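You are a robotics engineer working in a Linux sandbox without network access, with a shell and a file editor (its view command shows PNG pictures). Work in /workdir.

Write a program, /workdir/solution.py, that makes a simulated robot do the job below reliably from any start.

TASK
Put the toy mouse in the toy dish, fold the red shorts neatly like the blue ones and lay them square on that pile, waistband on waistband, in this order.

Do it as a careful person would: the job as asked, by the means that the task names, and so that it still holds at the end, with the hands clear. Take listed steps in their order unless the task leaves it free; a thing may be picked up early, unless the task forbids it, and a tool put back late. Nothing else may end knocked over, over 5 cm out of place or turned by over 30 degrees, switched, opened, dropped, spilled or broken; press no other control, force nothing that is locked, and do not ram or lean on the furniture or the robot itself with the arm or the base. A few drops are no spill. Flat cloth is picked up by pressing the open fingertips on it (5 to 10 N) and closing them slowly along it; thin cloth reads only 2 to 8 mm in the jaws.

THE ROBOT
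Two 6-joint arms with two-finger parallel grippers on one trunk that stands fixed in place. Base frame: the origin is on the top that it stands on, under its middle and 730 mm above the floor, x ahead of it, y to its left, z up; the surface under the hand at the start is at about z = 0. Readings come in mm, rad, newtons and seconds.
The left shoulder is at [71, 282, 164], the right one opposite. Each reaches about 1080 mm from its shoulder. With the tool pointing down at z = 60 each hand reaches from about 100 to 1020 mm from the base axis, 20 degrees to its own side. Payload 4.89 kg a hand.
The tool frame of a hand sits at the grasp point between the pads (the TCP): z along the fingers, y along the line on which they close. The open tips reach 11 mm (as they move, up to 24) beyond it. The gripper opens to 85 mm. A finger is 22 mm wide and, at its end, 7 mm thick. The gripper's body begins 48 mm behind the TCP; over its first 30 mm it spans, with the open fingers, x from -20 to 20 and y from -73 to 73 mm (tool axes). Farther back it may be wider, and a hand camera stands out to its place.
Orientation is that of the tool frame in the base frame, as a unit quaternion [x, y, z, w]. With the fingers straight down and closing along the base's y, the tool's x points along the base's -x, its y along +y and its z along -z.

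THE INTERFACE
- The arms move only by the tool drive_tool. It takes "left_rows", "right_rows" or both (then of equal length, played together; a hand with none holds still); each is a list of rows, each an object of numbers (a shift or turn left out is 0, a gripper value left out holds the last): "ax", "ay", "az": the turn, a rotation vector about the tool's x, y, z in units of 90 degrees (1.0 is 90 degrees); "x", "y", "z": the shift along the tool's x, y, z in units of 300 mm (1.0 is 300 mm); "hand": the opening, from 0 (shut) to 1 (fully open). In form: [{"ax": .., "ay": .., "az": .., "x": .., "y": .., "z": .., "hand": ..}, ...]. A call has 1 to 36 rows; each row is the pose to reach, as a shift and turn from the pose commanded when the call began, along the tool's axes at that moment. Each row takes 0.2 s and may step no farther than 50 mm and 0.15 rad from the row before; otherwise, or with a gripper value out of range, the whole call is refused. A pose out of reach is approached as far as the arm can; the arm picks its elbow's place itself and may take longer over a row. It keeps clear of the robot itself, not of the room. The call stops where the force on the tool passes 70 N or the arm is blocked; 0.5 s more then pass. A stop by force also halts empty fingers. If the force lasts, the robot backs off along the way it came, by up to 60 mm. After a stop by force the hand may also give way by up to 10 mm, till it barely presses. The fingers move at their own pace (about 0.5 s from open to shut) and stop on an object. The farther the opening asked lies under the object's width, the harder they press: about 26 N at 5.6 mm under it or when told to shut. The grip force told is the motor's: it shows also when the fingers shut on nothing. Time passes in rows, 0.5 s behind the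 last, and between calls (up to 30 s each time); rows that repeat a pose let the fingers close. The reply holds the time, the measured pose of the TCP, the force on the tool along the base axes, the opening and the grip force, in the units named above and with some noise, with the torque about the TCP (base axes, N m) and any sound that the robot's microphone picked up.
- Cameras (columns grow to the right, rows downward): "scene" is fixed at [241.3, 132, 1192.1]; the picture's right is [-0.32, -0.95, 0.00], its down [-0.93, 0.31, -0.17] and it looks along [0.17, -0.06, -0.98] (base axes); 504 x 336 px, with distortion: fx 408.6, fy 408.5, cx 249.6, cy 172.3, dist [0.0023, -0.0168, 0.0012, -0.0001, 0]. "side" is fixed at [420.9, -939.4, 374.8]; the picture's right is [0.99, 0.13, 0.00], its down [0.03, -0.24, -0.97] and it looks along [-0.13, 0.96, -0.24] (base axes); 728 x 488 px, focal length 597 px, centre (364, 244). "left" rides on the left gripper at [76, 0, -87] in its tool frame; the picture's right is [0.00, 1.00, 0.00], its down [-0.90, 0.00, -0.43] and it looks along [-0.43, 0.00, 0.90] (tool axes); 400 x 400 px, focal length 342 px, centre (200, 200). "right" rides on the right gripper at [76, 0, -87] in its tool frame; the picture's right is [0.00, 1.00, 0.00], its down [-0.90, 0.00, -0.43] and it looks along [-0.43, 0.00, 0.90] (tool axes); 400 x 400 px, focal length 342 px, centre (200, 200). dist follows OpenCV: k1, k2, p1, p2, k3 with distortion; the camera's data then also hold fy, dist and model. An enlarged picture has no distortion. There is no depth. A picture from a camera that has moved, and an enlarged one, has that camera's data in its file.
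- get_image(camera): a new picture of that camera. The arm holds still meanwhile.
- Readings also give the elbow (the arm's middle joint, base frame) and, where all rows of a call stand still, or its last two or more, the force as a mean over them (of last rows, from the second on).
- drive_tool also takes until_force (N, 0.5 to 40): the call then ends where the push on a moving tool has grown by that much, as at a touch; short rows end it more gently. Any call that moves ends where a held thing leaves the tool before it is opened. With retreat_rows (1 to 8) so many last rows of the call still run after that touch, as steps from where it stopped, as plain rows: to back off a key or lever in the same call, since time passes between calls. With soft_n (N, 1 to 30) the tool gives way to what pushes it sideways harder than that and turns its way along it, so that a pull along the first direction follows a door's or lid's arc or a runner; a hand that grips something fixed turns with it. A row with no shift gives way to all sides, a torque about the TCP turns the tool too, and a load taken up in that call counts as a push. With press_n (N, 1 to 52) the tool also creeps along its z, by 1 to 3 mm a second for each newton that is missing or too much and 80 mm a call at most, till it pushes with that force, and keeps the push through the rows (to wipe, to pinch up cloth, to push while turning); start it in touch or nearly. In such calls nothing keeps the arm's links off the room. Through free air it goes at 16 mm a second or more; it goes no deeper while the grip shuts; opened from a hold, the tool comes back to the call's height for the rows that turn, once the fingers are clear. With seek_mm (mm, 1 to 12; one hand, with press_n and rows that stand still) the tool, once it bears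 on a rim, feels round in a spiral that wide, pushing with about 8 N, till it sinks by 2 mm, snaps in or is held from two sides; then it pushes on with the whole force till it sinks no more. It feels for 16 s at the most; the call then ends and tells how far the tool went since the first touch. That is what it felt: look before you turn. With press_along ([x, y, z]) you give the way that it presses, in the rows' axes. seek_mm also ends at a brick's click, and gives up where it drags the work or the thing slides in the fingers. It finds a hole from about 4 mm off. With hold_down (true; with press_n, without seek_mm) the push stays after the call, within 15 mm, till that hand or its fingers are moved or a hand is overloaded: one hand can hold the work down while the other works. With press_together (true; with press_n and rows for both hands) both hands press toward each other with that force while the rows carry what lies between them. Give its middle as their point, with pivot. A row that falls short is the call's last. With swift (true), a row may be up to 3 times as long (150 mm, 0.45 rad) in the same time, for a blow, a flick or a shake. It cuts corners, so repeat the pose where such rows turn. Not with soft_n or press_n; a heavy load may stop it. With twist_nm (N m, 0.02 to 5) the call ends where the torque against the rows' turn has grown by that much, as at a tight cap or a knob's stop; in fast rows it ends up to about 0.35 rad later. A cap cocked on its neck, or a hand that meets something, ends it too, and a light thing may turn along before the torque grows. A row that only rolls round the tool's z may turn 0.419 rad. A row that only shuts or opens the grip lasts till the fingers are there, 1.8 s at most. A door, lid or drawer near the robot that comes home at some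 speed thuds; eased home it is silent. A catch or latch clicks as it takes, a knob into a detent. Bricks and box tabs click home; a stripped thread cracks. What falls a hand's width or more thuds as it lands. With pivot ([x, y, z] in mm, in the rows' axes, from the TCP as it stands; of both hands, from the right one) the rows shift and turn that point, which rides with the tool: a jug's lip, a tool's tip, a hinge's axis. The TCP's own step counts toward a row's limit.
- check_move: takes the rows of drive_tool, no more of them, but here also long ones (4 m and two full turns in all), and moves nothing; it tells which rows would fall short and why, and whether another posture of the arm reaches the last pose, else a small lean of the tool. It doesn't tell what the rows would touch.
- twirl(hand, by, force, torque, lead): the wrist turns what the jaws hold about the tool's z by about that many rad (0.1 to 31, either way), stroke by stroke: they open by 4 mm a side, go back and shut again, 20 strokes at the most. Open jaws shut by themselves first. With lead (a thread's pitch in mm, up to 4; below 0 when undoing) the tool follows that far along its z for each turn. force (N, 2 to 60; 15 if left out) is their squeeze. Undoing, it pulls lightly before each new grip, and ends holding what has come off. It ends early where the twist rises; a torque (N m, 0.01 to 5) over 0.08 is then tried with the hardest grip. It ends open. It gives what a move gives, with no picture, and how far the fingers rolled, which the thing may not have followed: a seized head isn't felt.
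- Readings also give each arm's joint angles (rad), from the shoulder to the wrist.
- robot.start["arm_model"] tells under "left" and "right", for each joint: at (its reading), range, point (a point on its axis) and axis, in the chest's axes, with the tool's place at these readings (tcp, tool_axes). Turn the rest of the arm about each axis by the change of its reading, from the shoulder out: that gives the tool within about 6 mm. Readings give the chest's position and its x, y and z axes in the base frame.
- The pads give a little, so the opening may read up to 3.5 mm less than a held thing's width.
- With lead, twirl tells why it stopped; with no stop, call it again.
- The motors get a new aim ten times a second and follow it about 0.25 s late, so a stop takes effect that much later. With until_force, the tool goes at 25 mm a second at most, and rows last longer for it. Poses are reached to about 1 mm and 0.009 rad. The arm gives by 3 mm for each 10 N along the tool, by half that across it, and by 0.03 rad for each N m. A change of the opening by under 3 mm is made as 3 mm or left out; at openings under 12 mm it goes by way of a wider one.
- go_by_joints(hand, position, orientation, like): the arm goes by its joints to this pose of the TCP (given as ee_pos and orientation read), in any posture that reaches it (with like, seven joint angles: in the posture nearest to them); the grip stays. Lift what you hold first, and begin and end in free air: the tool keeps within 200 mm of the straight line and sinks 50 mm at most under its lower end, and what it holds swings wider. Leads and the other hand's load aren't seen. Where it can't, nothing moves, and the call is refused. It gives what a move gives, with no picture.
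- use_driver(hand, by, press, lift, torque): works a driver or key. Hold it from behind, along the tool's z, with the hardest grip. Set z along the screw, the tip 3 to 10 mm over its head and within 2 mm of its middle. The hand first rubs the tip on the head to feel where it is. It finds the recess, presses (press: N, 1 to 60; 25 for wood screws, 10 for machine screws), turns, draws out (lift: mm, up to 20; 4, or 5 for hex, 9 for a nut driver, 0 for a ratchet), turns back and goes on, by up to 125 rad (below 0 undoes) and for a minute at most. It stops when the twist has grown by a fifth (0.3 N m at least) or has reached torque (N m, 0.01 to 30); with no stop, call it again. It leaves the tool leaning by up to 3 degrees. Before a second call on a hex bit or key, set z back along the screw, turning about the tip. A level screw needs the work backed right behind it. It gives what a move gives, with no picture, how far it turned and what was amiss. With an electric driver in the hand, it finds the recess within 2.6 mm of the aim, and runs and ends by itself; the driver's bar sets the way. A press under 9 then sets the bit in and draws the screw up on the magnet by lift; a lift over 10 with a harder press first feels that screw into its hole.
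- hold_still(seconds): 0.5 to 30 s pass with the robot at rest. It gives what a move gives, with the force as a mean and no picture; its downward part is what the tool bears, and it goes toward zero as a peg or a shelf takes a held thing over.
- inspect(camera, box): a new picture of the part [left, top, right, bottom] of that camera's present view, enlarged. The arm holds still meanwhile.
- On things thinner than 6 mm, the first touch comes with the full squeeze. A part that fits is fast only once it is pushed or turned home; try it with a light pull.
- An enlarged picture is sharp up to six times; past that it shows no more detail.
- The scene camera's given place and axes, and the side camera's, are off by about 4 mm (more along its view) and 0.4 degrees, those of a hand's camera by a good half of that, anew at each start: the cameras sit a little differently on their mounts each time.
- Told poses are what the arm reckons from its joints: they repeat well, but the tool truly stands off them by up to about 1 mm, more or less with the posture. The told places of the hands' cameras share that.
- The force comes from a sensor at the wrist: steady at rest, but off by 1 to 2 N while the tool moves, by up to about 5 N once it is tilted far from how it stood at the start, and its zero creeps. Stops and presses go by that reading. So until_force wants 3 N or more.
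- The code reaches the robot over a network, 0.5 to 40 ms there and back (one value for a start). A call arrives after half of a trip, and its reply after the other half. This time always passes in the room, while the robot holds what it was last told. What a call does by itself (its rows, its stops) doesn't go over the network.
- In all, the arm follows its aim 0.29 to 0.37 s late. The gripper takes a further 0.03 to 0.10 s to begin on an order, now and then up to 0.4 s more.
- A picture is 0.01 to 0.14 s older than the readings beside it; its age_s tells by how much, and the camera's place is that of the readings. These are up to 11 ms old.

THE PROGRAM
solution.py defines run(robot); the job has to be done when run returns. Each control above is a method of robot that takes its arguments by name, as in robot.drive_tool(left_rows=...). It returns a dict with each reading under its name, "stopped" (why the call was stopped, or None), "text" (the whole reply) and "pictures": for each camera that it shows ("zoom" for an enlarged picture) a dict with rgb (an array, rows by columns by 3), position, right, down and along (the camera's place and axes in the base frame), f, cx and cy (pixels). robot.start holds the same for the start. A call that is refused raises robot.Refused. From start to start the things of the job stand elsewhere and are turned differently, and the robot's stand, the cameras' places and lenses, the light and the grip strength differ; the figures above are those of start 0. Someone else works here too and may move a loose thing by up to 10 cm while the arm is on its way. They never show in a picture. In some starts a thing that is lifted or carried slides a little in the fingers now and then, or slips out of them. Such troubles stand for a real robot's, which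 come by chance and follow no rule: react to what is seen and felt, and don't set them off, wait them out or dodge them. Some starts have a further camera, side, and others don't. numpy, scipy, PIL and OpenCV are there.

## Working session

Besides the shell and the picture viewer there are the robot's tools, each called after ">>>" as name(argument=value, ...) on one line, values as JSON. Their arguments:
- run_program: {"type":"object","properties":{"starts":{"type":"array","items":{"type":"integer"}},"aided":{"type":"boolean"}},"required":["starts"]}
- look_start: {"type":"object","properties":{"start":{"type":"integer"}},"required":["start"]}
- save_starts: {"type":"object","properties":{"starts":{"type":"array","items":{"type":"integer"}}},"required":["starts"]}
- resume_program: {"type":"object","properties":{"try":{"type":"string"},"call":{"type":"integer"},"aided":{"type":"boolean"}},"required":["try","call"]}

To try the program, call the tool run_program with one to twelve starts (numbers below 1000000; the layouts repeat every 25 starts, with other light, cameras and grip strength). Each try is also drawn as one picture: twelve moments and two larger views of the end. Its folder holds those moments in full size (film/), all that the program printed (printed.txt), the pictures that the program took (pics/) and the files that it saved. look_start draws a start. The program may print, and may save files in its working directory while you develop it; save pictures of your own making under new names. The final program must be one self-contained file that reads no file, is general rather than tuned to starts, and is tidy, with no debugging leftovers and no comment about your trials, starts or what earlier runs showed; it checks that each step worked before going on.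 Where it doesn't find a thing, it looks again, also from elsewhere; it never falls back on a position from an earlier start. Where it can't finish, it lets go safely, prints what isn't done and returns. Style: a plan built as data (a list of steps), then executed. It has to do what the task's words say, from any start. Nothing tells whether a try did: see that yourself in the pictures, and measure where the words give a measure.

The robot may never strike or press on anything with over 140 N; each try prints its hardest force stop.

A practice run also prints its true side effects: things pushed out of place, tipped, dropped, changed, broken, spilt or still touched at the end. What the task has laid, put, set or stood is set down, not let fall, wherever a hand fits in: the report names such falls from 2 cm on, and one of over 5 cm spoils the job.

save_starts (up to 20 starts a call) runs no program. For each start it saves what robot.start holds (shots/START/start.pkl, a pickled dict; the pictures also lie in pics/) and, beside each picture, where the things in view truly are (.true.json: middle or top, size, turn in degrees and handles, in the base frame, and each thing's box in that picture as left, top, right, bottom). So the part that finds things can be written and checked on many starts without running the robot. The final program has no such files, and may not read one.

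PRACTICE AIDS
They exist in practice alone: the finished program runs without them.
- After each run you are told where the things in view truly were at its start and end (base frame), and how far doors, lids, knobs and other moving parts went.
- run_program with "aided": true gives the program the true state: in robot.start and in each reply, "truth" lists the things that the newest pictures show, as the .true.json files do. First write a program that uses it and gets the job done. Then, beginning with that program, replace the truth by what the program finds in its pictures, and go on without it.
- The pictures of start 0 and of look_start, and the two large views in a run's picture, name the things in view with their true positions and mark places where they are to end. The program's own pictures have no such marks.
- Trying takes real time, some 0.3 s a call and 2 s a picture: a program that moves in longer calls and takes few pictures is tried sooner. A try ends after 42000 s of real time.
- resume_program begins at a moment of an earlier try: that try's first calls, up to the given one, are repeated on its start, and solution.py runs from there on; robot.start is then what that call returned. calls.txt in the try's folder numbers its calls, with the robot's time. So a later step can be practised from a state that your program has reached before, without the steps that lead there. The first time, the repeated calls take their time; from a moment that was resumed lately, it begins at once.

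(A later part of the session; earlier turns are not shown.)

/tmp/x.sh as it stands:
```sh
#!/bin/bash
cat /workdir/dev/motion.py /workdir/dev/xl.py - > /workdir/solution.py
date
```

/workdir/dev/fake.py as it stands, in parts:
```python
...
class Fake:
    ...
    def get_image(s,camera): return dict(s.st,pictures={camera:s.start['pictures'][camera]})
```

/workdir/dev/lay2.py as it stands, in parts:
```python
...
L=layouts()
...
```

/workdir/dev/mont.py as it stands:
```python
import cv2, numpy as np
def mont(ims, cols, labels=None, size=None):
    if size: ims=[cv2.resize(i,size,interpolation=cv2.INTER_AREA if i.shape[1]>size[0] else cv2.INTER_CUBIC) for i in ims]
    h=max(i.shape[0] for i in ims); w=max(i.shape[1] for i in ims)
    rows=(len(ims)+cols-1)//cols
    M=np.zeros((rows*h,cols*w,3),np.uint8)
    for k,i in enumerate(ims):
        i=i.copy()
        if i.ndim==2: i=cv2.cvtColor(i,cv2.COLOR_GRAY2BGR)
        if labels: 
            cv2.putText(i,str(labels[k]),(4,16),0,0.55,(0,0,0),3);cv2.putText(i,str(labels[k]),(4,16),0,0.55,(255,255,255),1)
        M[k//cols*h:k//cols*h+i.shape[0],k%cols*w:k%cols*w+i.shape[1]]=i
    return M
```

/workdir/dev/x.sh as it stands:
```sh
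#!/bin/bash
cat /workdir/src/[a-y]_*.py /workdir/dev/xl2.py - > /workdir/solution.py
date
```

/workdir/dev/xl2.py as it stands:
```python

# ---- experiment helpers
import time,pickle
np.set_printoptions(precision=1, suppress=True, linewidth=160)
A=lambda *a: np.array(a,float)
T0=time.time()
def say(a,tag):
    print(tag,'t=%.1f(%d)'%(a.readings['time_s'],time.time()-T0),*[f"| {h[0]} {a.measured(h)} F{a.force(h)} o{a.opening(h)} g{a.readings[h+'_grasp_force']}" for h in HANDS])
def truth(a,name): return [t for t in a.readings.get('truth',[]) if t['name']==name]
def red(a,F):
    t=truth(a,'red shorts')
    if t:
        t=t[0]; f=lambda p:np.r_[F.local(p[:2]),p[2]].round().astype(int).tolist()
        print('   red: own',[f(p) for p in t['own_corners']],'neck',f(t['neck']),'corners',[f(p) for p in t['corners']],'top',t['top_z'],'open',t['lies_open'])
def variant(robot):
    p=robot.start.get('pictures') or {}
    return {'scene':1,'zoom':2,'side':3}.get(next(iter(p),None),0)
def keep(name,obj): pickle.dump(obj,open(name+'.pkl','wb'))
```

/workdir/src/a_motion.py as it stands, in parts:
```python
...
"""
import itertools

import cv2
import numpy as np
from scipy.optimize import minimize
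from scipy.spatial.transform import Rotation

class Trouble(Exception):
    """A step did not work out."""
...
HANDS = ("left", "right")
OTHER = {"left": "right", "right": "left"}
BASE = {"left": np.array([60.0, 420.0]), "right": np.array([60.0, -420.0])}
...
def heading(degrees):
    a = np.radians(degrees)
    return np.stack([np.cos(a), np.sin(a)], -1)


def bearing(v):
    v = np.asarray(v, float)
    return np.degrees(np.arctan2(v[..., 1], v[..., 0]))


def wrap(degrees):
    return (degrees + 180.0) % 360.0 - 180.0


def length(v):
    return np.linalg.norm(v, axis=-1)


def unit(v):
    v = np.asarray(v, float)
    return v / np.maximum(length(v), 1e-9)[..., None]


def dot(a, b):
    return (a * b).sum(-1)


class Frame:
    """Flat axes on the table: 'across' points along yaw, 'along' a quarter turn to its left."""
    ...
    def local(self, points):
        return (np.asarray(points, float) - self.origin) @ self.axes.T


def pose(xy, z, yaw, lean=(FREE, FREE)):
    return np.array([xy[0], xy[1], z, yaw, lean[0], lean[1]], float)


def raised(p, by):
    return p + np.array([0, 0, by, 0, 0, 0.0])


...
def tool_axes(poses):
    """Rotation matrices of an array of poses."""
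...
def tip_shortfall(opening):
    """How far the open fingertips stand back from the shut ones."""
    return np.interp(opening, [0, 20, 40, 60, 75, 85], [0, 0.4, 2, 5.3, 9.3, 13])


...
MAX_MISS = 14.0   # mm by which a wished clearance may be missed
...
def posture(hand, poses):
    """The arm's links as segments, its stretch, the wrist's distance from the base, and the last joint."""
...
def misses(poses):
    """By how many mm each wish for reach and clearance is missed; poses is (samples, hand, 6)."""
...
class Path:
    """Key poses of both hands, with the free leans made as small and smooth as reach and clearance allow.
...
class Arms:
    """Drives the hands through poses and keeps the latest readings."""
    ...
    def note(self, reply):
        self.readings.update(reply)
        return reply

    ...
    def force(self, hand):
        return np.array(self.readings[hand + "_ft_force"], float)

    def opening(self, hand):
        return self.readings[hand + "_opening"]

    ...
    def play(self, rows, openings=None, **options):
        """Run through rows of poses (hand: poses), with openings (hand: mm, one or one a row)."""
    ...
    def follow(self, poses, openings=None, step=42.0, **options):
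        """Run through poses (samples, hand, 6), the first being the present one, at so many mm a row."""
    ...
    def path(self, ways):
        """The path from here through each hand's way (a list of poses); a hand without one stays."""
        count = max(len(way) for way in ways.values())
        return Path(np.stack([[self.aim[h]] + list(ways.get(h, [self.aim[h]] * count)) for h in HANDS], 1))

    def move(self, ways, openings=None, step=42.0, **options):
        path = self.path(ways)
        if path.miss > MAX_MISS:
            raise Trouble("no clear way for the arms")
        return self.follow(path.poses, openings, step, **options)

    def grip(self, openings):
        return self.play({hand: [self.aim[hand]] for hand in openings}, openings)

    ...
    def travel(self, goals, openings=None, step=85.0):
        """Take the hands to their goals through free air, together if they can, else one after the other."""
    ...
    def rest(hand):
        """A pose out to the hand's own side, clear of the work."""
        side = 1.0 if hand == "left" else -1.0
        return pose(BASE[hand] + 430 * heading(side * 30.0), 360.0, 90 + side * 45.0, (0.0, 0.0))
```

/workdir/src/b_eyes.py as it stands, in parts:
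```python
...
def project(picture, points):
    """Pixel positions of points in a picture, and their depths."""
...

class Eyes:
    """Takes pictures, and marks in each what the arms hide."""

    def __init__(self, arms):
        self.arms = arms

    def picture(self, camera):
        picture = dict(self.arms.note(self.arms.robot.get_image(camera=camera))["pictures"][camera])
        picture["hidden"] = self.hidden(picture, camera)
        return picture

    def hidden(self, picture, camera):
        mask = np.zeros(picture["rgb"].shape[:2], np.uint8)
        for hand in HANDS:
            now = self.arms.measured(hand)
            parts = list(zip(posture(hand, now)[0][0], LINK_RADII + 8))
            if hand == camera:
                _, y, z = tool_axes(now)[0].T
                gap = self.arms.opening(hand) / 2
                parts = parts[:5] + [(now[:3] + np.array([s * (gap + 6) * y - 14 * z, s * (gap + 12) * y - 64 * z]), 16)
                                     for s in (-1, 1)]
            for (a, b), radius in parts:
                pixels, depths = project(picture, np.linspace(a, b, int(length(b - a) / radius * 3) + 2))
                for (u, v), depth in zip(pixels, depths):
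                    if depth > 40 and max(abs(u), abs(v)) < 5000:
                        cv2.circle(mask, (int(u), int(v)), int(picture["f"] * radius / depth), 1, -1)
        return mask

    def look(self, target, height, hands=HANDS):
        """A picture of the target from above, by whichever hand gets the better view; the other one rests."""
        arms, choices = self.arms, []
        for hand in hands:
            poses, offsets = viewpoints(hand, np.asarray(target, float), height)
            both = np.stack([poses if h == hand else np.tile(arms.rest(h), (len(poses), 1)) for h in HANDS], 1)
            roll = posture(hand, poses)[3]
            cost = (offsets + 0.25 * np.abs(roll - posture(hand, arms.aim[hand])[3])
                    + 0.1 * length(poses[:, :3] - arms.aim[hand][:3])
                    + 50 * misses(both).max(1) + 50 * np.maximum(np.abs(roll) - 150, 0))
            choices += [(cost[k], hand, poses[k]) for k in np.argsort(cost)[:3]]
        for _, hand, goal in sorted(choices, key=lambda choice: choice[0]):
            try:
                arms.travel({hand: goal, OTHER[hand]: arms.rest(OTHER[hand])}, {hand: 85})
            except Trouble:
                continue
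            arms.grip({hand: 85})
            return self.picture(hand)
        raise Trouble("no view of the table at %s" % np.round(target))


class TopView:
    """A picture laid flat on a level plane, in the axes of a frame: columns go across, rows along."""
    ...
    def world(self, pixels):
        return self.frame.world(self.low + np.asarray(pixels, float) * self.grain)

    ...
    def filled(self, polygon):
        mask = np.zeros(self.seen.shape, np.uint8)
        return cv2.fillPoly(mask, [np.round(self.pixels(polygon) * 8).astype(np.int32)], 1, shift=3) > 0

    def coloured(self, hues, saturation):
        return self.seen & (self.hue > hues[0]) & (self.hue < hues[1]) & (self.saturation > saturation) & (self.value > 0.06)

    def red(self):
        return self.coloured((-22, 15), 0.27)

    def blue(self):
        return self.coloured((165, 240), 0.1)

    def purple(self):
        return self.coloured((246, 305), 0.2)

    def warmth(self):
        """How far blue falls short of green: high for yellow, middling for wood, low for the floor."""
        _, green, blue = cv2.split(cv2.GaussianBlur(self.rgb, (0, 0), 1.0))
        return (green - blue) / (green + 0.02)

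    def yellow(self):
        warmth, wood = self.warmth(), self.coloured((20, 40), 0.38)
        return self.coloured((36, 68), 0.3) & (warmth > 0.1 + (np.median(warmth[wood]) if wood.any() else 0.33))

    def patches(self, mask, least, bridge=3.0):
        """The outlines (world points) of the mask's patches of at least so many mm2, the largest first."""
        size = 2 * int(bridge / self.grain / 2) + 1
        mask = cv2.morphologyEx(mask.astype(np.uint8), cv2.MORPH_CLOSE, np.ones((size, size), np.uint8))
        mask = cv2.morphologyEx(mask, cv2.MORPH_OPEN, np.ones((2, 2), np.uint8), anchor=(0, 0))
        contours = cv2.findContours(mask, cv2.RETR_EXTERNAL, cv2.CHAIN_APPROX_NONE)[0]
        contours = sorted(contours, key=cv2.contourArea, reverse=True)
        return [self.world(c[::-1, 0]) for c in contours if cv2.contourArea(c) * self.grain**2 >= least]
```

View /workdir/v/a.png

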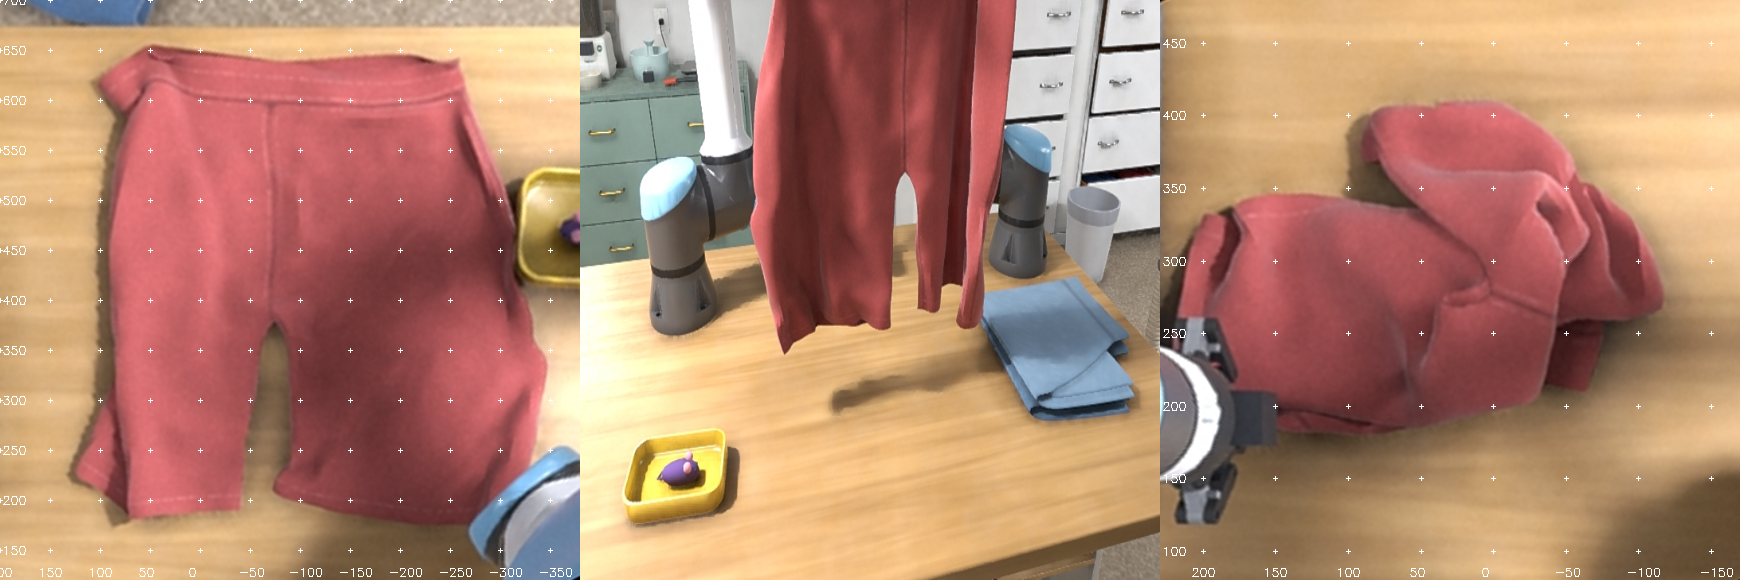

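```bash
cd /workdir; python3 - <<'E'
import re
s=open('src/a_motion.py').read()
s=s.replace("import itertools\n","import itertools\nfrom typing import Callable, NamedTuple\n").replace("from scipy.spatial.transform","from scipy.spatial import cKDTree\nfrom scipy.spatial.transform")
open('src/a_motion.py','w').write(s)
s=open('src/b_eyes.py').read()
a=s.index("class Eyes:"); b=s.index("    def hidden(")
s=s[:a]+'''class Eyes:
    """Takes pictures, and marks in each what the arms hide."""

    def __init__(self, arms):
        self.arms = arms

    def picture(self, camera):
        picture = dict(self.arms.note(self.arms.robot.get_image(camera=camera))["pictures"][camera])
        return dict(picture, camera=camera, hidden=self.hidden(picture, camera))

    def enlarged(self, picture, target, half):
        """A sharper picture of the table round the target, from where the given one was just taken."""
        corners = [(*(target + half * np.array(d)), 0.0) for d in ((1, 0), (0, 1), (-1, 0), (0, -1))]
        pixels = project(picture, corners)[0]
        centre, size = pixels.mean(0), length(pixels - pixels.mean(0)).max()
        box = np.clip([centre - size, centre + size], 0, picture["hidden"].shape[::-1]).astype(int).ravel().tolist()
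        zoom = dict(self.arms.note(self.arms.robot.inspect(camera=picture["camera"], box=box))["pictures"]["zoom"])
        return dict(zoom, camera=picture["camera"], hidden=self.hidden(zoom, picture["camera"]))

'''+s[b:]
s=s.replace('''    def look(self, target, height, hands=HANDS):''','''    def look(self, target, height, hands=HANDS, opening=85.0):''')
s=s.replace("arms.rest(OTHER[hand])}, {hand: 85})","arms.rest(OTHER[hand])}, {hand: opening})").replace("arms.grip({hand: 85})","arms.grip({hand: opening})")
s+='''
    def shows_whole(self, outline):
        rim = cv2.dilate(self.filled(outline).astype(np.uint8), np.ones((3, 3), np.uint8), iterations=int(4 / self.grain) + 1)
        return not (rim[~self.seen].any() or rim[[0, -1]].any() or rim[:, [0, -1]].any())

    def sample(self, layer, points):
        return cv2.remap(layer, self.pixels(points).astype(np.float32), None, cv2.INTER_LINEAR)
'''
open('src/b_eyes.py','w').write(s)
E
cat > src/c_finding.py <<'E'


# ---------------------------------------------------------------------------- finding things
# Outlines are arrays of table points that run anticlockwise.

# The folded shorts, across from the centre fold and along from the cross fold to the waistband.
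FOLDED = np.array([(6, 9), (274, 0), (288, 25), (309, 170), (290, 201), (212, 202), (199, 271), (5, 273)], float)
PILE_HEIGHT = 32.0
DISH_HEIGHT = 30.0
MOUSE_HEIGHT = 26.0
BAND_WIDTH = 40.0


def area(outline):
    return cv2.contourArea(np.float32(outline))


def middle(outline):
    m = cv2.moments(np.float32(outline))
    return np.array([m["m10"], m["m01"]]) / m["m00"]


def hull(points):
    return cv2.convexHull(np.float32(points))[:, 0].astype(float)


def depth_in(outline, points):
    """How far the points lie inside the outline's hull; outside it is below zero."""
    corners = hull(outline)
    inward = heading(bearing(np.roll(corners, -1, 0) - corners) + 90)
    return (np.asarray(points, float) @ inward.T - dot(corners, inward)).min(-1)


def evenly(outline, step):
    closed = np.vstack([outline, outline[:1]])
    run = np.r_[0, np.cumsum(length(np.diff(closed, axis=0)))]
    return np.stack([np.interp(np.arange(0, run[-1], step), run, c) for c in closed.T], 1)


def smooth(outline, blur=3.0):
    """The outline without its pixel steps, with a point each millimetre."""
    return evenly(gaussian_filter1d(evenly(outline, 1.0), blur, axis=0, mode="wrap"), 1.0)


def farthest(outline, yaw):
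    return outline[np.argmax(outline @ heading(yaw))]


def box_of(outline):
    """The frame in the middle of the outline's smallest box, with 'across' on its long side, and the box's size."""
    centre, size, yaw = cv2.minAreaRect(np.float32(outline))
    return Frame(centre, yaw if size[0] >= size[1] else yaw + 90), np.array(sorted(size, reverse=True))


def fit(pattern, points, starts):
    """The frame in which the pattern lies best on the points, and their mean distance from it."""
    dense = evenly(pattern, 1.5)
    tree, results = cKDTree(dense), []
    for frame in starts:
        for _ in range(40):
            gaps, nearest = tree.query(frame.local(points))
            weights = 1 / (1 + (gaps / (4 + np.median(gaps))) ** 2)
            a, b = (np.average(p, 0, weights) for p in (dense[nearest], points))
            spread = (weights[:, None] * (dense[nearest] - a)).T @ (points - b)
            yaw = bearing((spread[0, 0] + spread[1, 1], spread[0, 1] - spread[1, 0]))
            frame = Frame(b - Frame((0, 0), yaw).world(a), yaw)
        results.append((frame, gaps.mean()))
    return min(results, key=lambda result: result[1])


def pile_frame(outline):
    """The frame of the pile with this outline, or None if it has not the shape of folded shorts."""
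    box = box_of(outline)[0]
    starts = [Frame(Frame(middle(outline), box.yaw + turn).world(-middle(FOLDED)), box.yaw + turn)
              for turn in range(0, 360, 90)]
    frame, gap = fit(FOLDED, evenly(outline, 5.0), starts)
    return frame if gap < 6.5 else None


def mouse_frame(outline):
    """The frame in the middle of the mouse's body, with 'across' from head to tail."""
    m = cv2.moments(np.float32(outline))
    return Frame(middle(outline), bearing((m["mu20"] - m["mu02"], 2 * m["mu11"])) / 2)


def table_points(view, near):
    """The rim of the bare wood that the view shows round the given place."""
    warmth = cv2.medianBlur(view.warmth(), 5)
    woodlike = view.coloured((16, 50), 0.15)
    close = woodlike & (length(view.frame.world(view.local) - near) < 260)
    if close.sum() * view.grain**2 < 10000:
        return np.empty((0, 2))
    wood = woodlike & (warmth > np.median(warmth[close]) - 0.07)
    wood = cv2.morphologyEx(wood.astype(np.uint8), cv2.MORPH_OPEN, np.ones((3, 3), np.uint8), iterations=int(12 / view.grain))
    patches = [p for p in view.patches(wood, 8000) if length(p - near).min() < 260 or depth_in(p, near) > 0]
    return hull(np.vstack(patches)) if patches else np.empty((0, 2))
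E
sed -i 's/^from scipy.optimize import minimize/from scipy.ndimage import gaussian_filter1d\nfrom scipy.optimize import minimize/' src/a_motion.py
cat > dev/all.py <<'E'
import sys,glob,pickle,json,os
sys.path.insert(0,'/workdir/dev')
from mont import *
from geo import loadpic
from lay2 import L
from fake import Fake
exec(''.join(open(f).read() for f in sorted(glob.glob('/workdir/src/[a-y]_*.py'))))
np.set_printoptions(precision=1, suppress=True, linewidth=160)
def img(v): return (v.rgb[...,::-1]*255).astype(np.uint8).copy()
def draw(im,v,P,c=(0,255,0),closed=True,t=1): cv2.polylines(im,[np.round(v.pixels(P)*8).astype(np.int32)],closed,c,t,cv2.LINE_AA,3)
def mark(im,v,p,c=(0,255,0),r=4): cv2.circle(im,tuple(np.round(v.pixels(p)).astype(int).tolist()),r,c,1,cv2.LINE_AA)
def save(ims,cols,labels=None,size=None,name='a'): cv2.imwrite(f'/workdir/v/{name}.png',mont([i[::-1].copy() for i in ims],cols,labels,size))
def PF(s): return Frame(L[s]['o'],L[s]['yaw'])
E
cat > /tmp/t.py <<'E'
exec(open('/workdir/dev/all.py').read())
ims=[]
for s in range(25):
    f=Fake(s); e=Eyes(Arms(f)); p=e.picture('scene')
    v=TopView(p,Frame((400,0),-90),850,0,4.5); im=img(v)
    heap=v.patches(v.red(),5000); c=middle(heap[0])
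    T=table_points(v,c); draw(im,v,T,(255,255,255))
    for o in heap: draw(im,v,o,(0,255,0))
    for o in v.patches(v.blue(),12000): draw(im,v,o,(0,0,255))
    for o in v.patches(v.yellow(),1200): draw(im,v,o,(255,0,0))
    for o in v.patches(v.purple(),300): draw(im,v,o,(0,255,255))
    ims.append(im[40:-40])
save(ims,5,list(range(25)))
E
python3 /tmp/t.py
```

```text
(no output)
```

View /workdir/v/a.png

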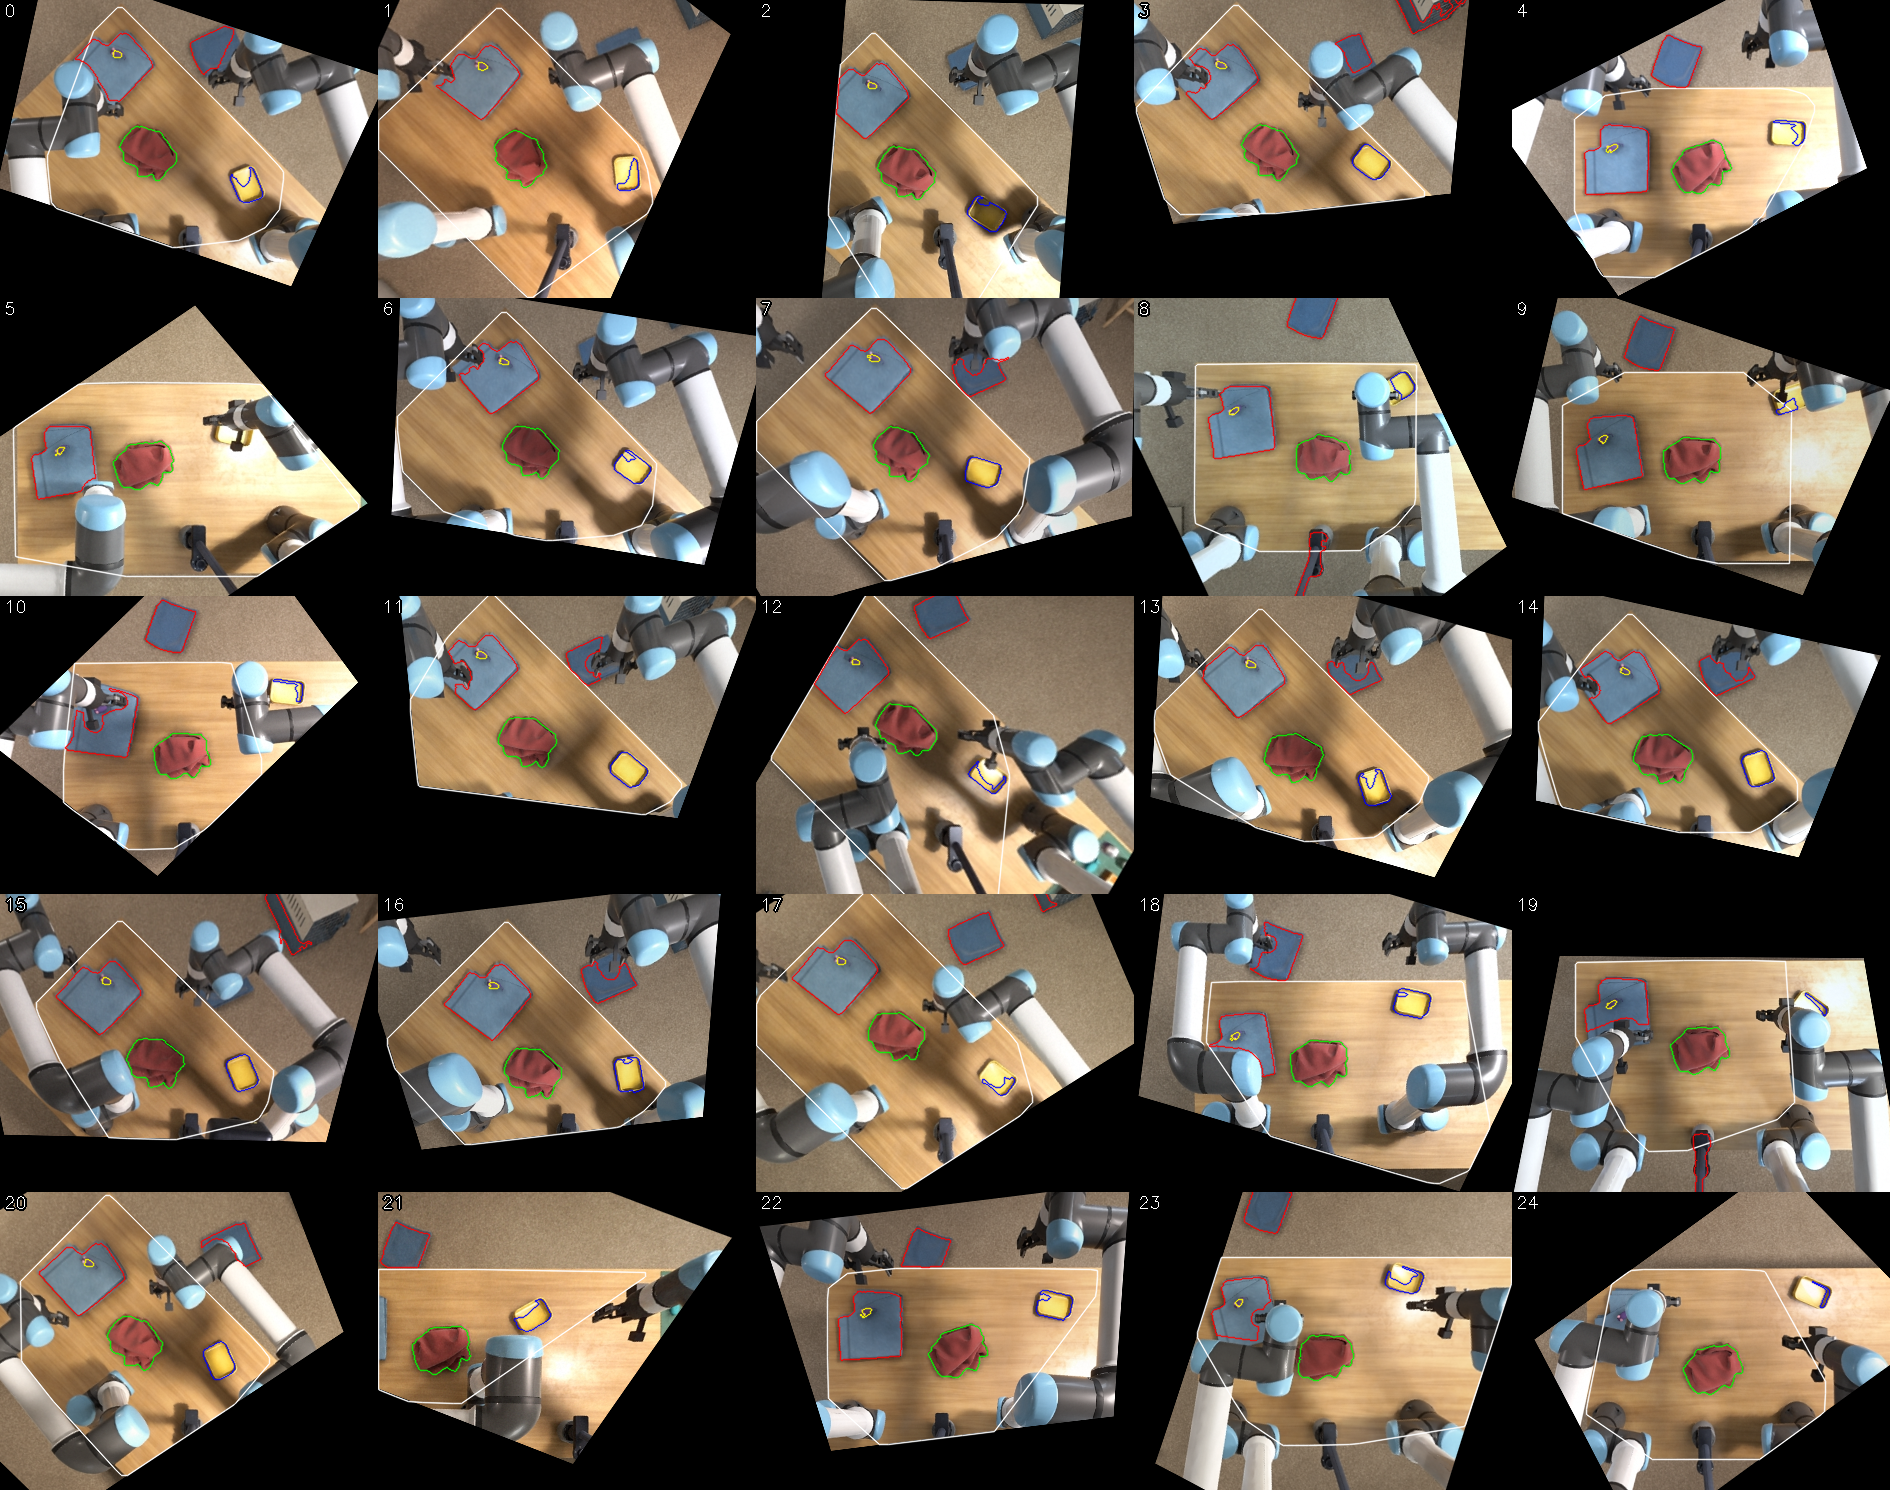

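```bash
cd /workdir; cat > /tmp/t.py <<'E'
exec(open('/workdir/dev/all.py').read())
ims=[];rows=[[],[],[],[]]
ps=[]
for s in (5,7,8,9,12,18,19,21,23):
    d=pickle.load(open(f'/workdir/runs/023_start{s}/data.pkl','rb')); p=d['dish']; p=p[0] if isinstance(p,tuple) else p; ps.append((s,p))
for s in (1,2,4,17): ps.append((s,Eyes(Arms(Fake(s))).picture('scene')))
for s,p in ps:
    v=TopView(p,Frame(L[s]['dish'],L[s]['dyaw']),140,27,2); im=img(v)
    g=lambda a,lo,hi: cv2.cvtColor(np.clip((a-lo)/(hi-lo)*255,0,255).astype(np.uint8),cv2.COLOR_GRAY2BGR)
    rows[0].append(im); rows[1].append(g(v.hue,20,65)); rows[2].append(g(v.warmth(),0,0.8))
    r,gr,b=cv2.split(cv2.GaussianBlur(v.rgb,(0,0),0.7)); y=np.log((gr+.02)/(b+.02))-1.0*np.log((r+.02)/(gr+.02))
    rows[3].append(g(y,-0.2,1.0))
save(sum(rows,[]),len(ps))
E
python3 /tmp/t.py
```

```text
(no output)
```

View /workdir/v/a.png

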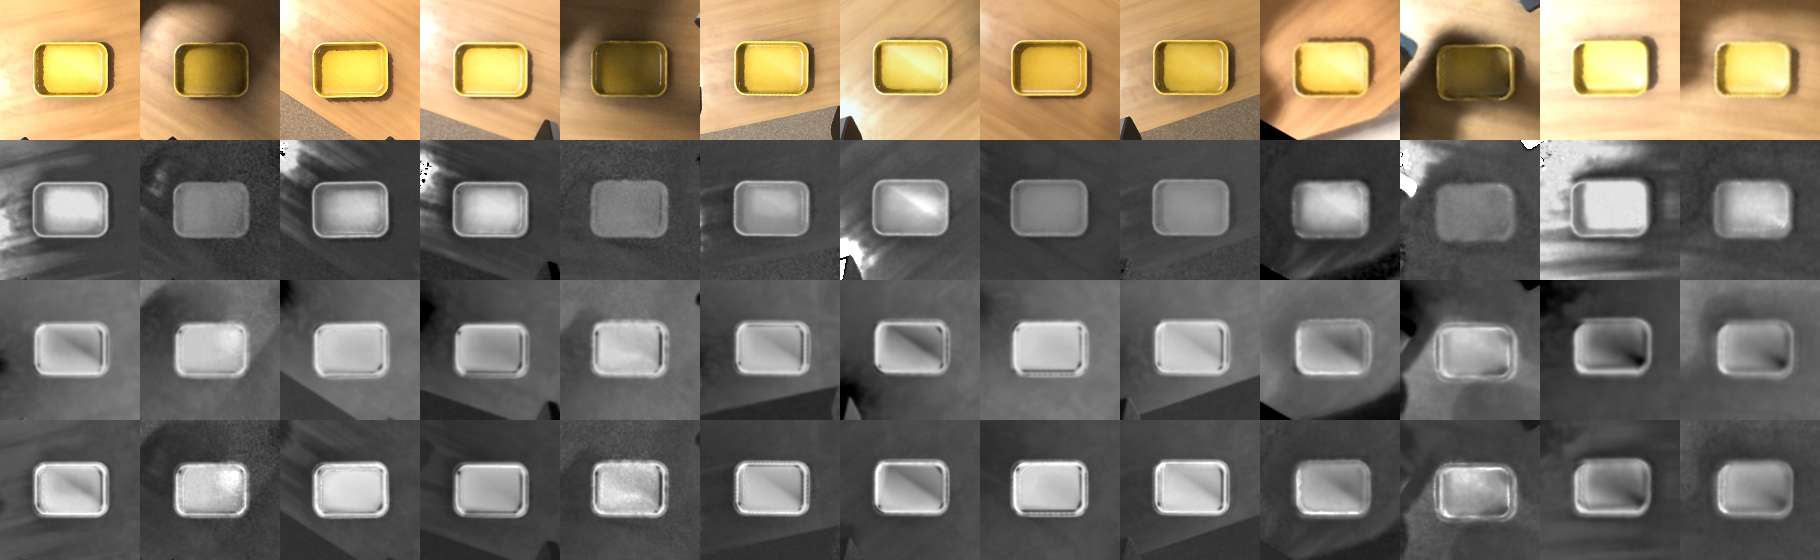

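```bash
cd /workdir; python3 - <<'E'
s=open('src/b_eyes.py').read()
a=s.index("    def yellow(self):"); b=s.index("    def patches(")
s=s[:a]+'''    def yellow(self):
        red, green, blue = cv2.split(np.log(cv2.GaussianBlur(self.rgb, (0, 0), 0.8) + 0.02))
        yellowness, wood = 2 * green - red - blue, self.coloured((20, 40), 0.35)
        return self.coloured((32, 70), 0.25) & (yellowness > 0.2 + (np.median(yellowness[wood]) if wood.any() else 0.1))

'''+s[b:]
s=s.replace("how far blue falls short of green: high for yellow, middling for wood, low for the floor","x").replace('"""How far blue falls short of green: high for yellow, middling for wood, low for the floor."""','"""How far blue falls short of green: more on the wood than on the floor."""')
open('src/b_eyes.py','w').write(s)
E
cat > src/d_handling.py <<'E'


# ---------------------------------------------------------------------------- handling cloth

class Grip(NamedTuple):
    """Where a hand pinches cloth. At an edge it slants and drifts inward, so that a finger gets under it."""
    spot: np.ndarray
    height: float
    yaw: float
    opening: float = 42.0
    slant: float = 0.0
    drift: float = 0.0


def edge_grip(point, height, inward, bite=36.0):
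    return Grip(point + heading(inward) * (bite - 14) / 2, height, inward, bite + 14, 12.0, 0.3)


def touching(p, opening):
    """The pose in which the fingertips, so far open, stand round p's place and just touch its height."""
    x, y, z = tool_axes(p)[0].T
    return raised(p, 11 * abs(x[2]) + (opening / 2 + 7) * abs(y[2])) + np.r_[z * tip_shortfall(opening), 0, 0, 0]


def square_to(yaw, near):
    """The yaw nearest to the given one in which the fingers close at right angles to a line."""
    return near + wrap(2 * (yaw + 90 - near)) / 2


def carry_path(grips, ways):
    """The best path over the grips, down to them and on through the ways; the jaws may face either way."""
    count, paths = 3 + len(next(iter(ways.values()))), []
    for flips in itertools.product((0.0, 180.0), repeat=len(grips)):
        keys, slants = {hand: np.tile(Arms.rest(hand), (count, 1)) for hand in HANDS}, {}
        for (hand, grip), flip in zip(grips.items(), flips):
            down = pose(grip.spot, grip.height, grip.yaw)
            keys[hand] = np.array([raised(down, 110), down, raised(down, 25)] + list(ways[hand]))
            keys[hand][:, 3] += flip
            slants[1, hand] = -grip.slant if flip else grip.slant
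        paths.append(Path(np.stack([keys[hand] for hand in HANDS], 1), slants))
    return min(paths, key=lambda path: path.cost)


class Pincher:
    """Pinches cloth up, carries it and lets it go."""

    PRESS = 7.0
    LEAST_HELD = 1.3

    def __init__(self, arms):
        self.arms = arms

    def holds(self, hand):
        return self.LEAST_HELD < self.arms.opening(hand) < 24

    def hover(self, grips, path):
        self.arms.travel(dict(zip(HANDS, path.keys[0])), {hand: grip.opening for hand, grip in grips.items()})

    def pinch(self, grips, path):
        """From above the grips: press the open fingertips on the cloth, close them along it and lift."""
        arms = self.arms
        posed = {hand: path.keys[1, HANDS.index(hand)].copy() for hand in grips}
        for hand, p in posed.items():
            p[3] = arms.aim[hand][3] + wrap(p[3] - arms.aim[hand][3])

        def at(hand, opening):
            grip = grips[hand]
            return touching(posed[hand], opening) + np.r_[heading(grip.yaw) * grip.drift * (grip.opening - opening), 0, 0, 0, 0]

        wide = {hand: grip.opening for hand, grip in grips.items()}
        unloaded = {hand: arms.force(hand)[2] for hand in grips}
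        arms.move({hand: [raised(at(hand, wide[hand]), z) for z in (40, 4)] for hand in grips}, wide, step=36)
        for _ in range(4):
            arms.play({hand: [arms.aim[hand]] * 2 for hand in grips}, wide, press_n=self.PRESS)
            if all(arms.force(hand)[2] - unloaded[hand] > 3 for hand in grips):
                break
        else:
            raise Trouble("the fingertips met nothing to pinch")
        count = int(np.ceil((max(wide.values()) - 17) / 7))
        closing = {hand: np.linspace(wide[hand], 17, count + 1)[1:] for hand in grips}
        arms.play({hand: [arms.aim[hand] + at(hand, o) - at(hand, wide[hand]) for o in closing[hand]] for hand in grips},
                  closing, press_n=self.PRESS)
        arms.play({hand: [raised(arms.aim[hand], z) for z in (2.5, 5, 9, 25)] for hand in grips}, dict.fromkeys(grips, 0.0))
        self.check(grips)

    def check(self, hands):
        for hand in hands:
            if not self.holds(hand):
                raise Trouble("the %s hand has no hold of the shorts" % hand)

    def carry(self, hands, path, first, last, step=42.0):
        """Follow the path from one of its keys to another."""
        poses = path.poses[path.marks[first]:path.marks[last] + 1].copy()
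        for i, hand in enumerate(HANDS):
            poses[:, i, 3] += 360 * np.round((self.arms.aim[hand][3] - poses[0, i, 3]) / 360)
            if hand not in hands:
                poses[:, i] = self.arms.aim[hand]
        self.arms.follow(poses, step=step)
        self.check(hands)

    def tauten(self, most, force):
        """Draw the hands apart until the cloth between them pulls; gives their distance."""
        arms = self.arms
        line = arms.aim["left"][:2] - arms.aim["right"][:2]
        apart = np.r_[unit(line) * max(most - length(line), 2.0) / 2, 0, 0, 0, 0]
        arms.follow(np.array([[arms.aim["left"] + s * apart, arms.aim["right"] - s * apart] for s in (0, 1)]),
                    step=5.0, until_force=force)
        self.check(HANDS)
        return length(arms.aim["left"][:2] - arms.aim["right"][:2])

    def release(self, hands, away=(0.0, 0.0)):
        """Open the jaws and draw them up out of the cloth."""
        arms = self.arms
        arms.grip(dict.fromkeys(hands, 32.0))
        arms.play({hand: [arms.aim[hand] + s * np.r_[away, 70, 0, 0, 0] for s in (0.2, 0.55, 1)] for hand in hands})
E
cat > src/e_job.py <<'E'


# ---------------------------------------------------------------------------- the job

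class Thing(NamedTuple):
    """What to look for: its colour, least area (mm2), height, and the camera's height for a good look."""
    name: str
    colour: Callable
    least: float
    height: float
    look_from: float


PILE = Thing("pile of blue shorts", TopView.blue, 20000, 28.0, 560.0)
DISH = Thing("toy dish", TopView.yellow, 1200, 27.0, 480.0)
MOUSE = Thing("toy mouse", TopView.purple, 350, 30.0, 480.0)
SHORTS = Thing("red shorts", TopView.red, 12000, 6.0, 700.0)
SEARCH_SPOTS = np.array([(450, 0), (450, 400), (750, 300), (450, -400), (750, -200), (700, 650), (300, 800)], float)


class Job:
    """What is known of the table, and the steps of the job."""

    def __init__(self, robot):
        self.arms = Arms(robot)
        self.eyes = Eyes(self.arms)
        self.pincher = Pincher(self.arms)
        self.last_seen = {}
        self.table = np.array([BASE["left"], BASE["right"], (0.0, 0.0)])
        self.pile = self.dish = self.mouse = None

    # ------------------------------------------------------------------------ looking round

    def overview(self):
        view = TopView(self.eyes.picture("scene"), Frame((450, 100), 0), 900, 10.0, 3.0)
        for patch in view.patches(view.red(), SHORTS.least)[:1]:
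            self.table = hull(np.vstack([self.table, table_points(view, middle(patch))]))
        return view

    def hints(self, thing, view):
        """Where the view shows something of the thing's colour, the likeliest place first."""
        spots = [middle(hull(patch)) for patch in view.patches(thing.colour(view), thing.least / 4)]
        return sorted(spots, key=lambda spot: depth_in(self.table, spot) < 0)[:2]

    def places_to_look(self, thing):
        if thing in self.last_seen:
            yield self.last_seen[thing]
        self.arms.travel({hand: Arms.rest(hand) for hand in HANDS})
        yield from self.hints(thing, self.overview())
        yield from SEARCH_SPOTS

    def seek(self, thing, judge):
        """Look down on the thing until it shows whole; gives what the judge makes of the view and its outline."""
        for spot in self.places_to_look(thing):
            for _ in range(3):
                try:
                    picture = self.eyes.look(spot, thing.look_from)
                except Trouble:
                    break
                view = TopView(picture, Frame(spot, 0), 0.75 * thing.look_from, thing.height)
                patches = view.patches(thing.colour(view), thing.least)
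                self.table = hull(np.vstack([self.table, table_points(view, spot)]))
                patches = [patch for patch in patches if depth_in(self.table, middle(hull(patch))) > -20]
                if not patches:
                    break
                centre = middle(hull(patches[0]))
                off_centre, spot = length(centre - spot), centre
                if off_centre < 0.2 * thing.look_from:
                    found = judge(picture, view, patches[0])
                    if found is not None:
                        self.last_seen[thing] = centre
                        return found
        raise Trouble("the %s was not found" % thing.name)

    def survey(self):
        view = self.overview()
        for thing in (PILE, DISH, MOUSE, SHORTS):
            for spot in self.hints(thing, view)[:1]:
                self.last_seen[thing] = spot
        self.find_dish()
        self.find_pile()

    def find_pile(self):
        self.pile = self.seek(PILE, lambda picture, view, outline: pile_frame(outline))

    def find_dish(self):
        self.dish = self.seek(DISH, lambda picture, view, outline: self.dish_in(view, outline))

    @staticmethod
    def dish_in(view, outline):
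        """The dish's rim, from all the yellow that lies round a patch of it."""
        parts = [p for p in view.patches(view.yellow(), 150) if length(p - middle(hull(outline))).max() < 150]
        rim = hull(np.vstack(parts + [outline]))
        return rim if np.abs(box_of(rim)[1] - (150, 110)).max() < 25 else None

    def surface(self, spot, margin=0.0):
        """The height of what lies under a spot: the pile, the dish's floor or the table."""
        if cv2.pointPolygonTest(np.float32(self.pile.world(FOLDED)), tuple(map(float, spot)), True) > -margin:
            return PILE_HEIGHT
        return 4.0 if depth_in(self.dish, spot) > 0 else 0.0

    # ------------------------------------------------------------------------ the mouse

    def mouse_in(self, picture, spot):
        """The mouse's frame, if the picture shows it near the spot."""
        for _ in range(2):
            view = TopView(picture, Frame(spot, 0), 130, self.surface(spot) + 0.55 * MOUSE_HEIGHT, 1.0)
            body = cv2.morphologyEx(view.purple().astype(np.uint8), cv2.MORPH_OPEN, np.ones((5, 5), np.uint8))
            patches = view.patches(body, MOUSE.least, bridge=8.0)
            if not patches:
                return None
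            mouse = mouse_frame(hull(patches[0]))
            spot = mouse.origin
        return mouse

    def find_mouse(self):
        self.mouse = self.seek(MOUSE, lambda picture, view, outline: self.mouse_in(picture, middle(outline)))

    def mouse_plan(self):
        """The hand, and its poses at the mouse and in the dish; it leans the same way in both, as little as it can."""
        choices, dish = [], box_of(self.dish)[0]
        for hand in HANDS:
            picks, places, costs = [], [], []
            for flip, pitch, slant, turn in itertools.product((0, 180), (0, -12, 12, -24, 24, -36, 36), (0, -12, 12),
                                                              range(0, 360, 15)):
                for poses, spot, yaw in ((picks, self.mouse.origin, self.mouse.yaw + 90 + flip),
                                         (places, dish.origin, dish.yaw + 90 + turn)):
                    poses.append(pose(spot, self.surface(spot) + 1, yaw, Frame((0, 0), yaw).world((slant, pitch))))
                costs.append(abs(pitch) + 3 * abs(slant) + 3 * abs(np.sin(np.radians(turn))))
            costs, resting = np.array(costs), np.tile(Arms.rest(OTHER[hand]), (len(costs), 1))
            for poses in (np.array(picks), np.array(places)):
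                for lift in (0, 110):
                    pair = [raised(poses, lift), resting][::1 if hand == "left" else -1]
                    costs += 20 * misses(np.stack(pair, 1)).max(1)
                roll = np.abs(posture(hand, poses)[3])
                costs += 0.02 * roll + 20 * np.maximum(roll - 150, 0)
            best = np.argmin(costs)
            choices.append((costs[best], hand, picks[best], places[best]))
        cost, hand, pick, place = min(choices, key=lambda choice: choice[0])
        if cost > 20 * MAX_MISS:
            raise Trouble("no hand reaches both the mouse and the dish")
        return hand, pick, place

    def hover(self, hand, goal, opening=None):
        """Bring one hand above a pose, and give that pose with its yaw as the hand now counts it."""
        self.arms.travel({hand: raised(goal, 110), OTHER[hand]: Arms.rest(OTHER[hand])},
                         None if opening is None else {hand: opening})
        return raised(self.arms.aim[hand], -110)

    def move_mouse(self):
        arms = self.arms
        for _ in range(3):
            hand, pick, place = self.mouse_plan()
            pick = self.hover(hand, touching(pick, 21.0), 58.0)
            before, self.mouse = self.mouse, self.mouse_in(self.eyes.picture(hand), self.mouse.origin)
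            if self.mouse is None:
                raise Trouble("the mouse is no longer where it lay")
            if length(self.mouse.origin - before.origin) < 7 and abs(wrap(2 * (self.mouse.yaw - before.yaw))) < 40:
                break
        arms.move({hand: [raised(pick, 25)]})
        arms.move({hand: [pick]}, step=5.0, until_force=8.0)
        arms.grip({hand: 15.0})
        arms.move({hand: [raised(arms.aim[hand], 70)]}, step=24.0)
        if arms.opening(hand) < 17:
            raise Trouble("the jaws missed the mouse")
        place = self.hover(hand, touching(place, 21.0))
        place = self.over_dish(hand, place)
        arms.move({hand: [raised(place, 35)]})
        arms.move({hand: [raised(place, -3)]}, step=5.0, until_force=4.0)
        arms.grip({hand: 46.0})
        arms.move({hand: [raised(arms.aim[hand], 90)]}, step=30.0)
        self.last_seen[MOUSE] = place[:2]

    def over_dish(self, hand, place):
        """Make sure with the mouse in hand that the dish is still below, and follow it if it is not."""
        view = TopView(self.eyes.picture(hand), Frame(place[:2], 0), 260, DISH.height)
        if (view.yellow() & ~view.filled(self.dish)).sum() * view.grain**2 < 1500 < view.yellow().sum() * view.grain**2:
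            return place
        view = TopView(self.eyes.look(place[:2], 560.0, (hand,), 15.0), Frame(place[:2], 0), 300, DISH.height)
        rims = [self.dish_in(view, patch) for patch in view.patches(view.yellow(), DISH.least)[:1]]
        if rims and rims[0] is not None:
            place[:2] += middle(rims[0]) - middle(self.dish)
            self.dish, self.last_seen[DISH] = rims[0], middle(rims[0])
        return self.hover(hand, place)

    def mouse_is_in_dish(self):
        self.find_mouse()
        if length(self.mouse.origin - middle(self.dish)) > 200:
            return False
        self.find_dish()
        return depth_in(self.dish, self.mouse.origin) > 18
E
cat >> dev/xl2.py <<'E'
def trace(job):
    "log every hand picture with its tag"
    job.pics=[]; e=job.eyes; op=e.picture
    def picture(camera):
        p=op(camera); job.pics.append(p); return p
    e.picture=picture
E
dev/x.sh <<'E'
def run(robot):
    j=Job(robot); a=j.arms; D={}
    try:
        j.survey(); 
        for k in range(4):
            if j.mouse_is_in_dish(): break
            try: j.move_mouse()
            except Trouble as t: print('trouble',t)
        print('t',a.readings['time_s'],'tries',k,'pile',j.pile.origin,'%.1f'%j.pile.yaw,'mouse off',j.mouse.origin-middle(j.dish))
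        D.update(pile=(j.pile.origin,j.pile.yaw),dish=j.dish,table=j.table)
        def judge(p,v,o): D['heap']=p; D['zoom']=j.eyes.enlarged(p,middle(o),190); return o
        j.seek(SHORTS,judge)
    finally: keep('data',D)
E
```

```text
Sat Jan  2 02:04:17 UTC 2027
```

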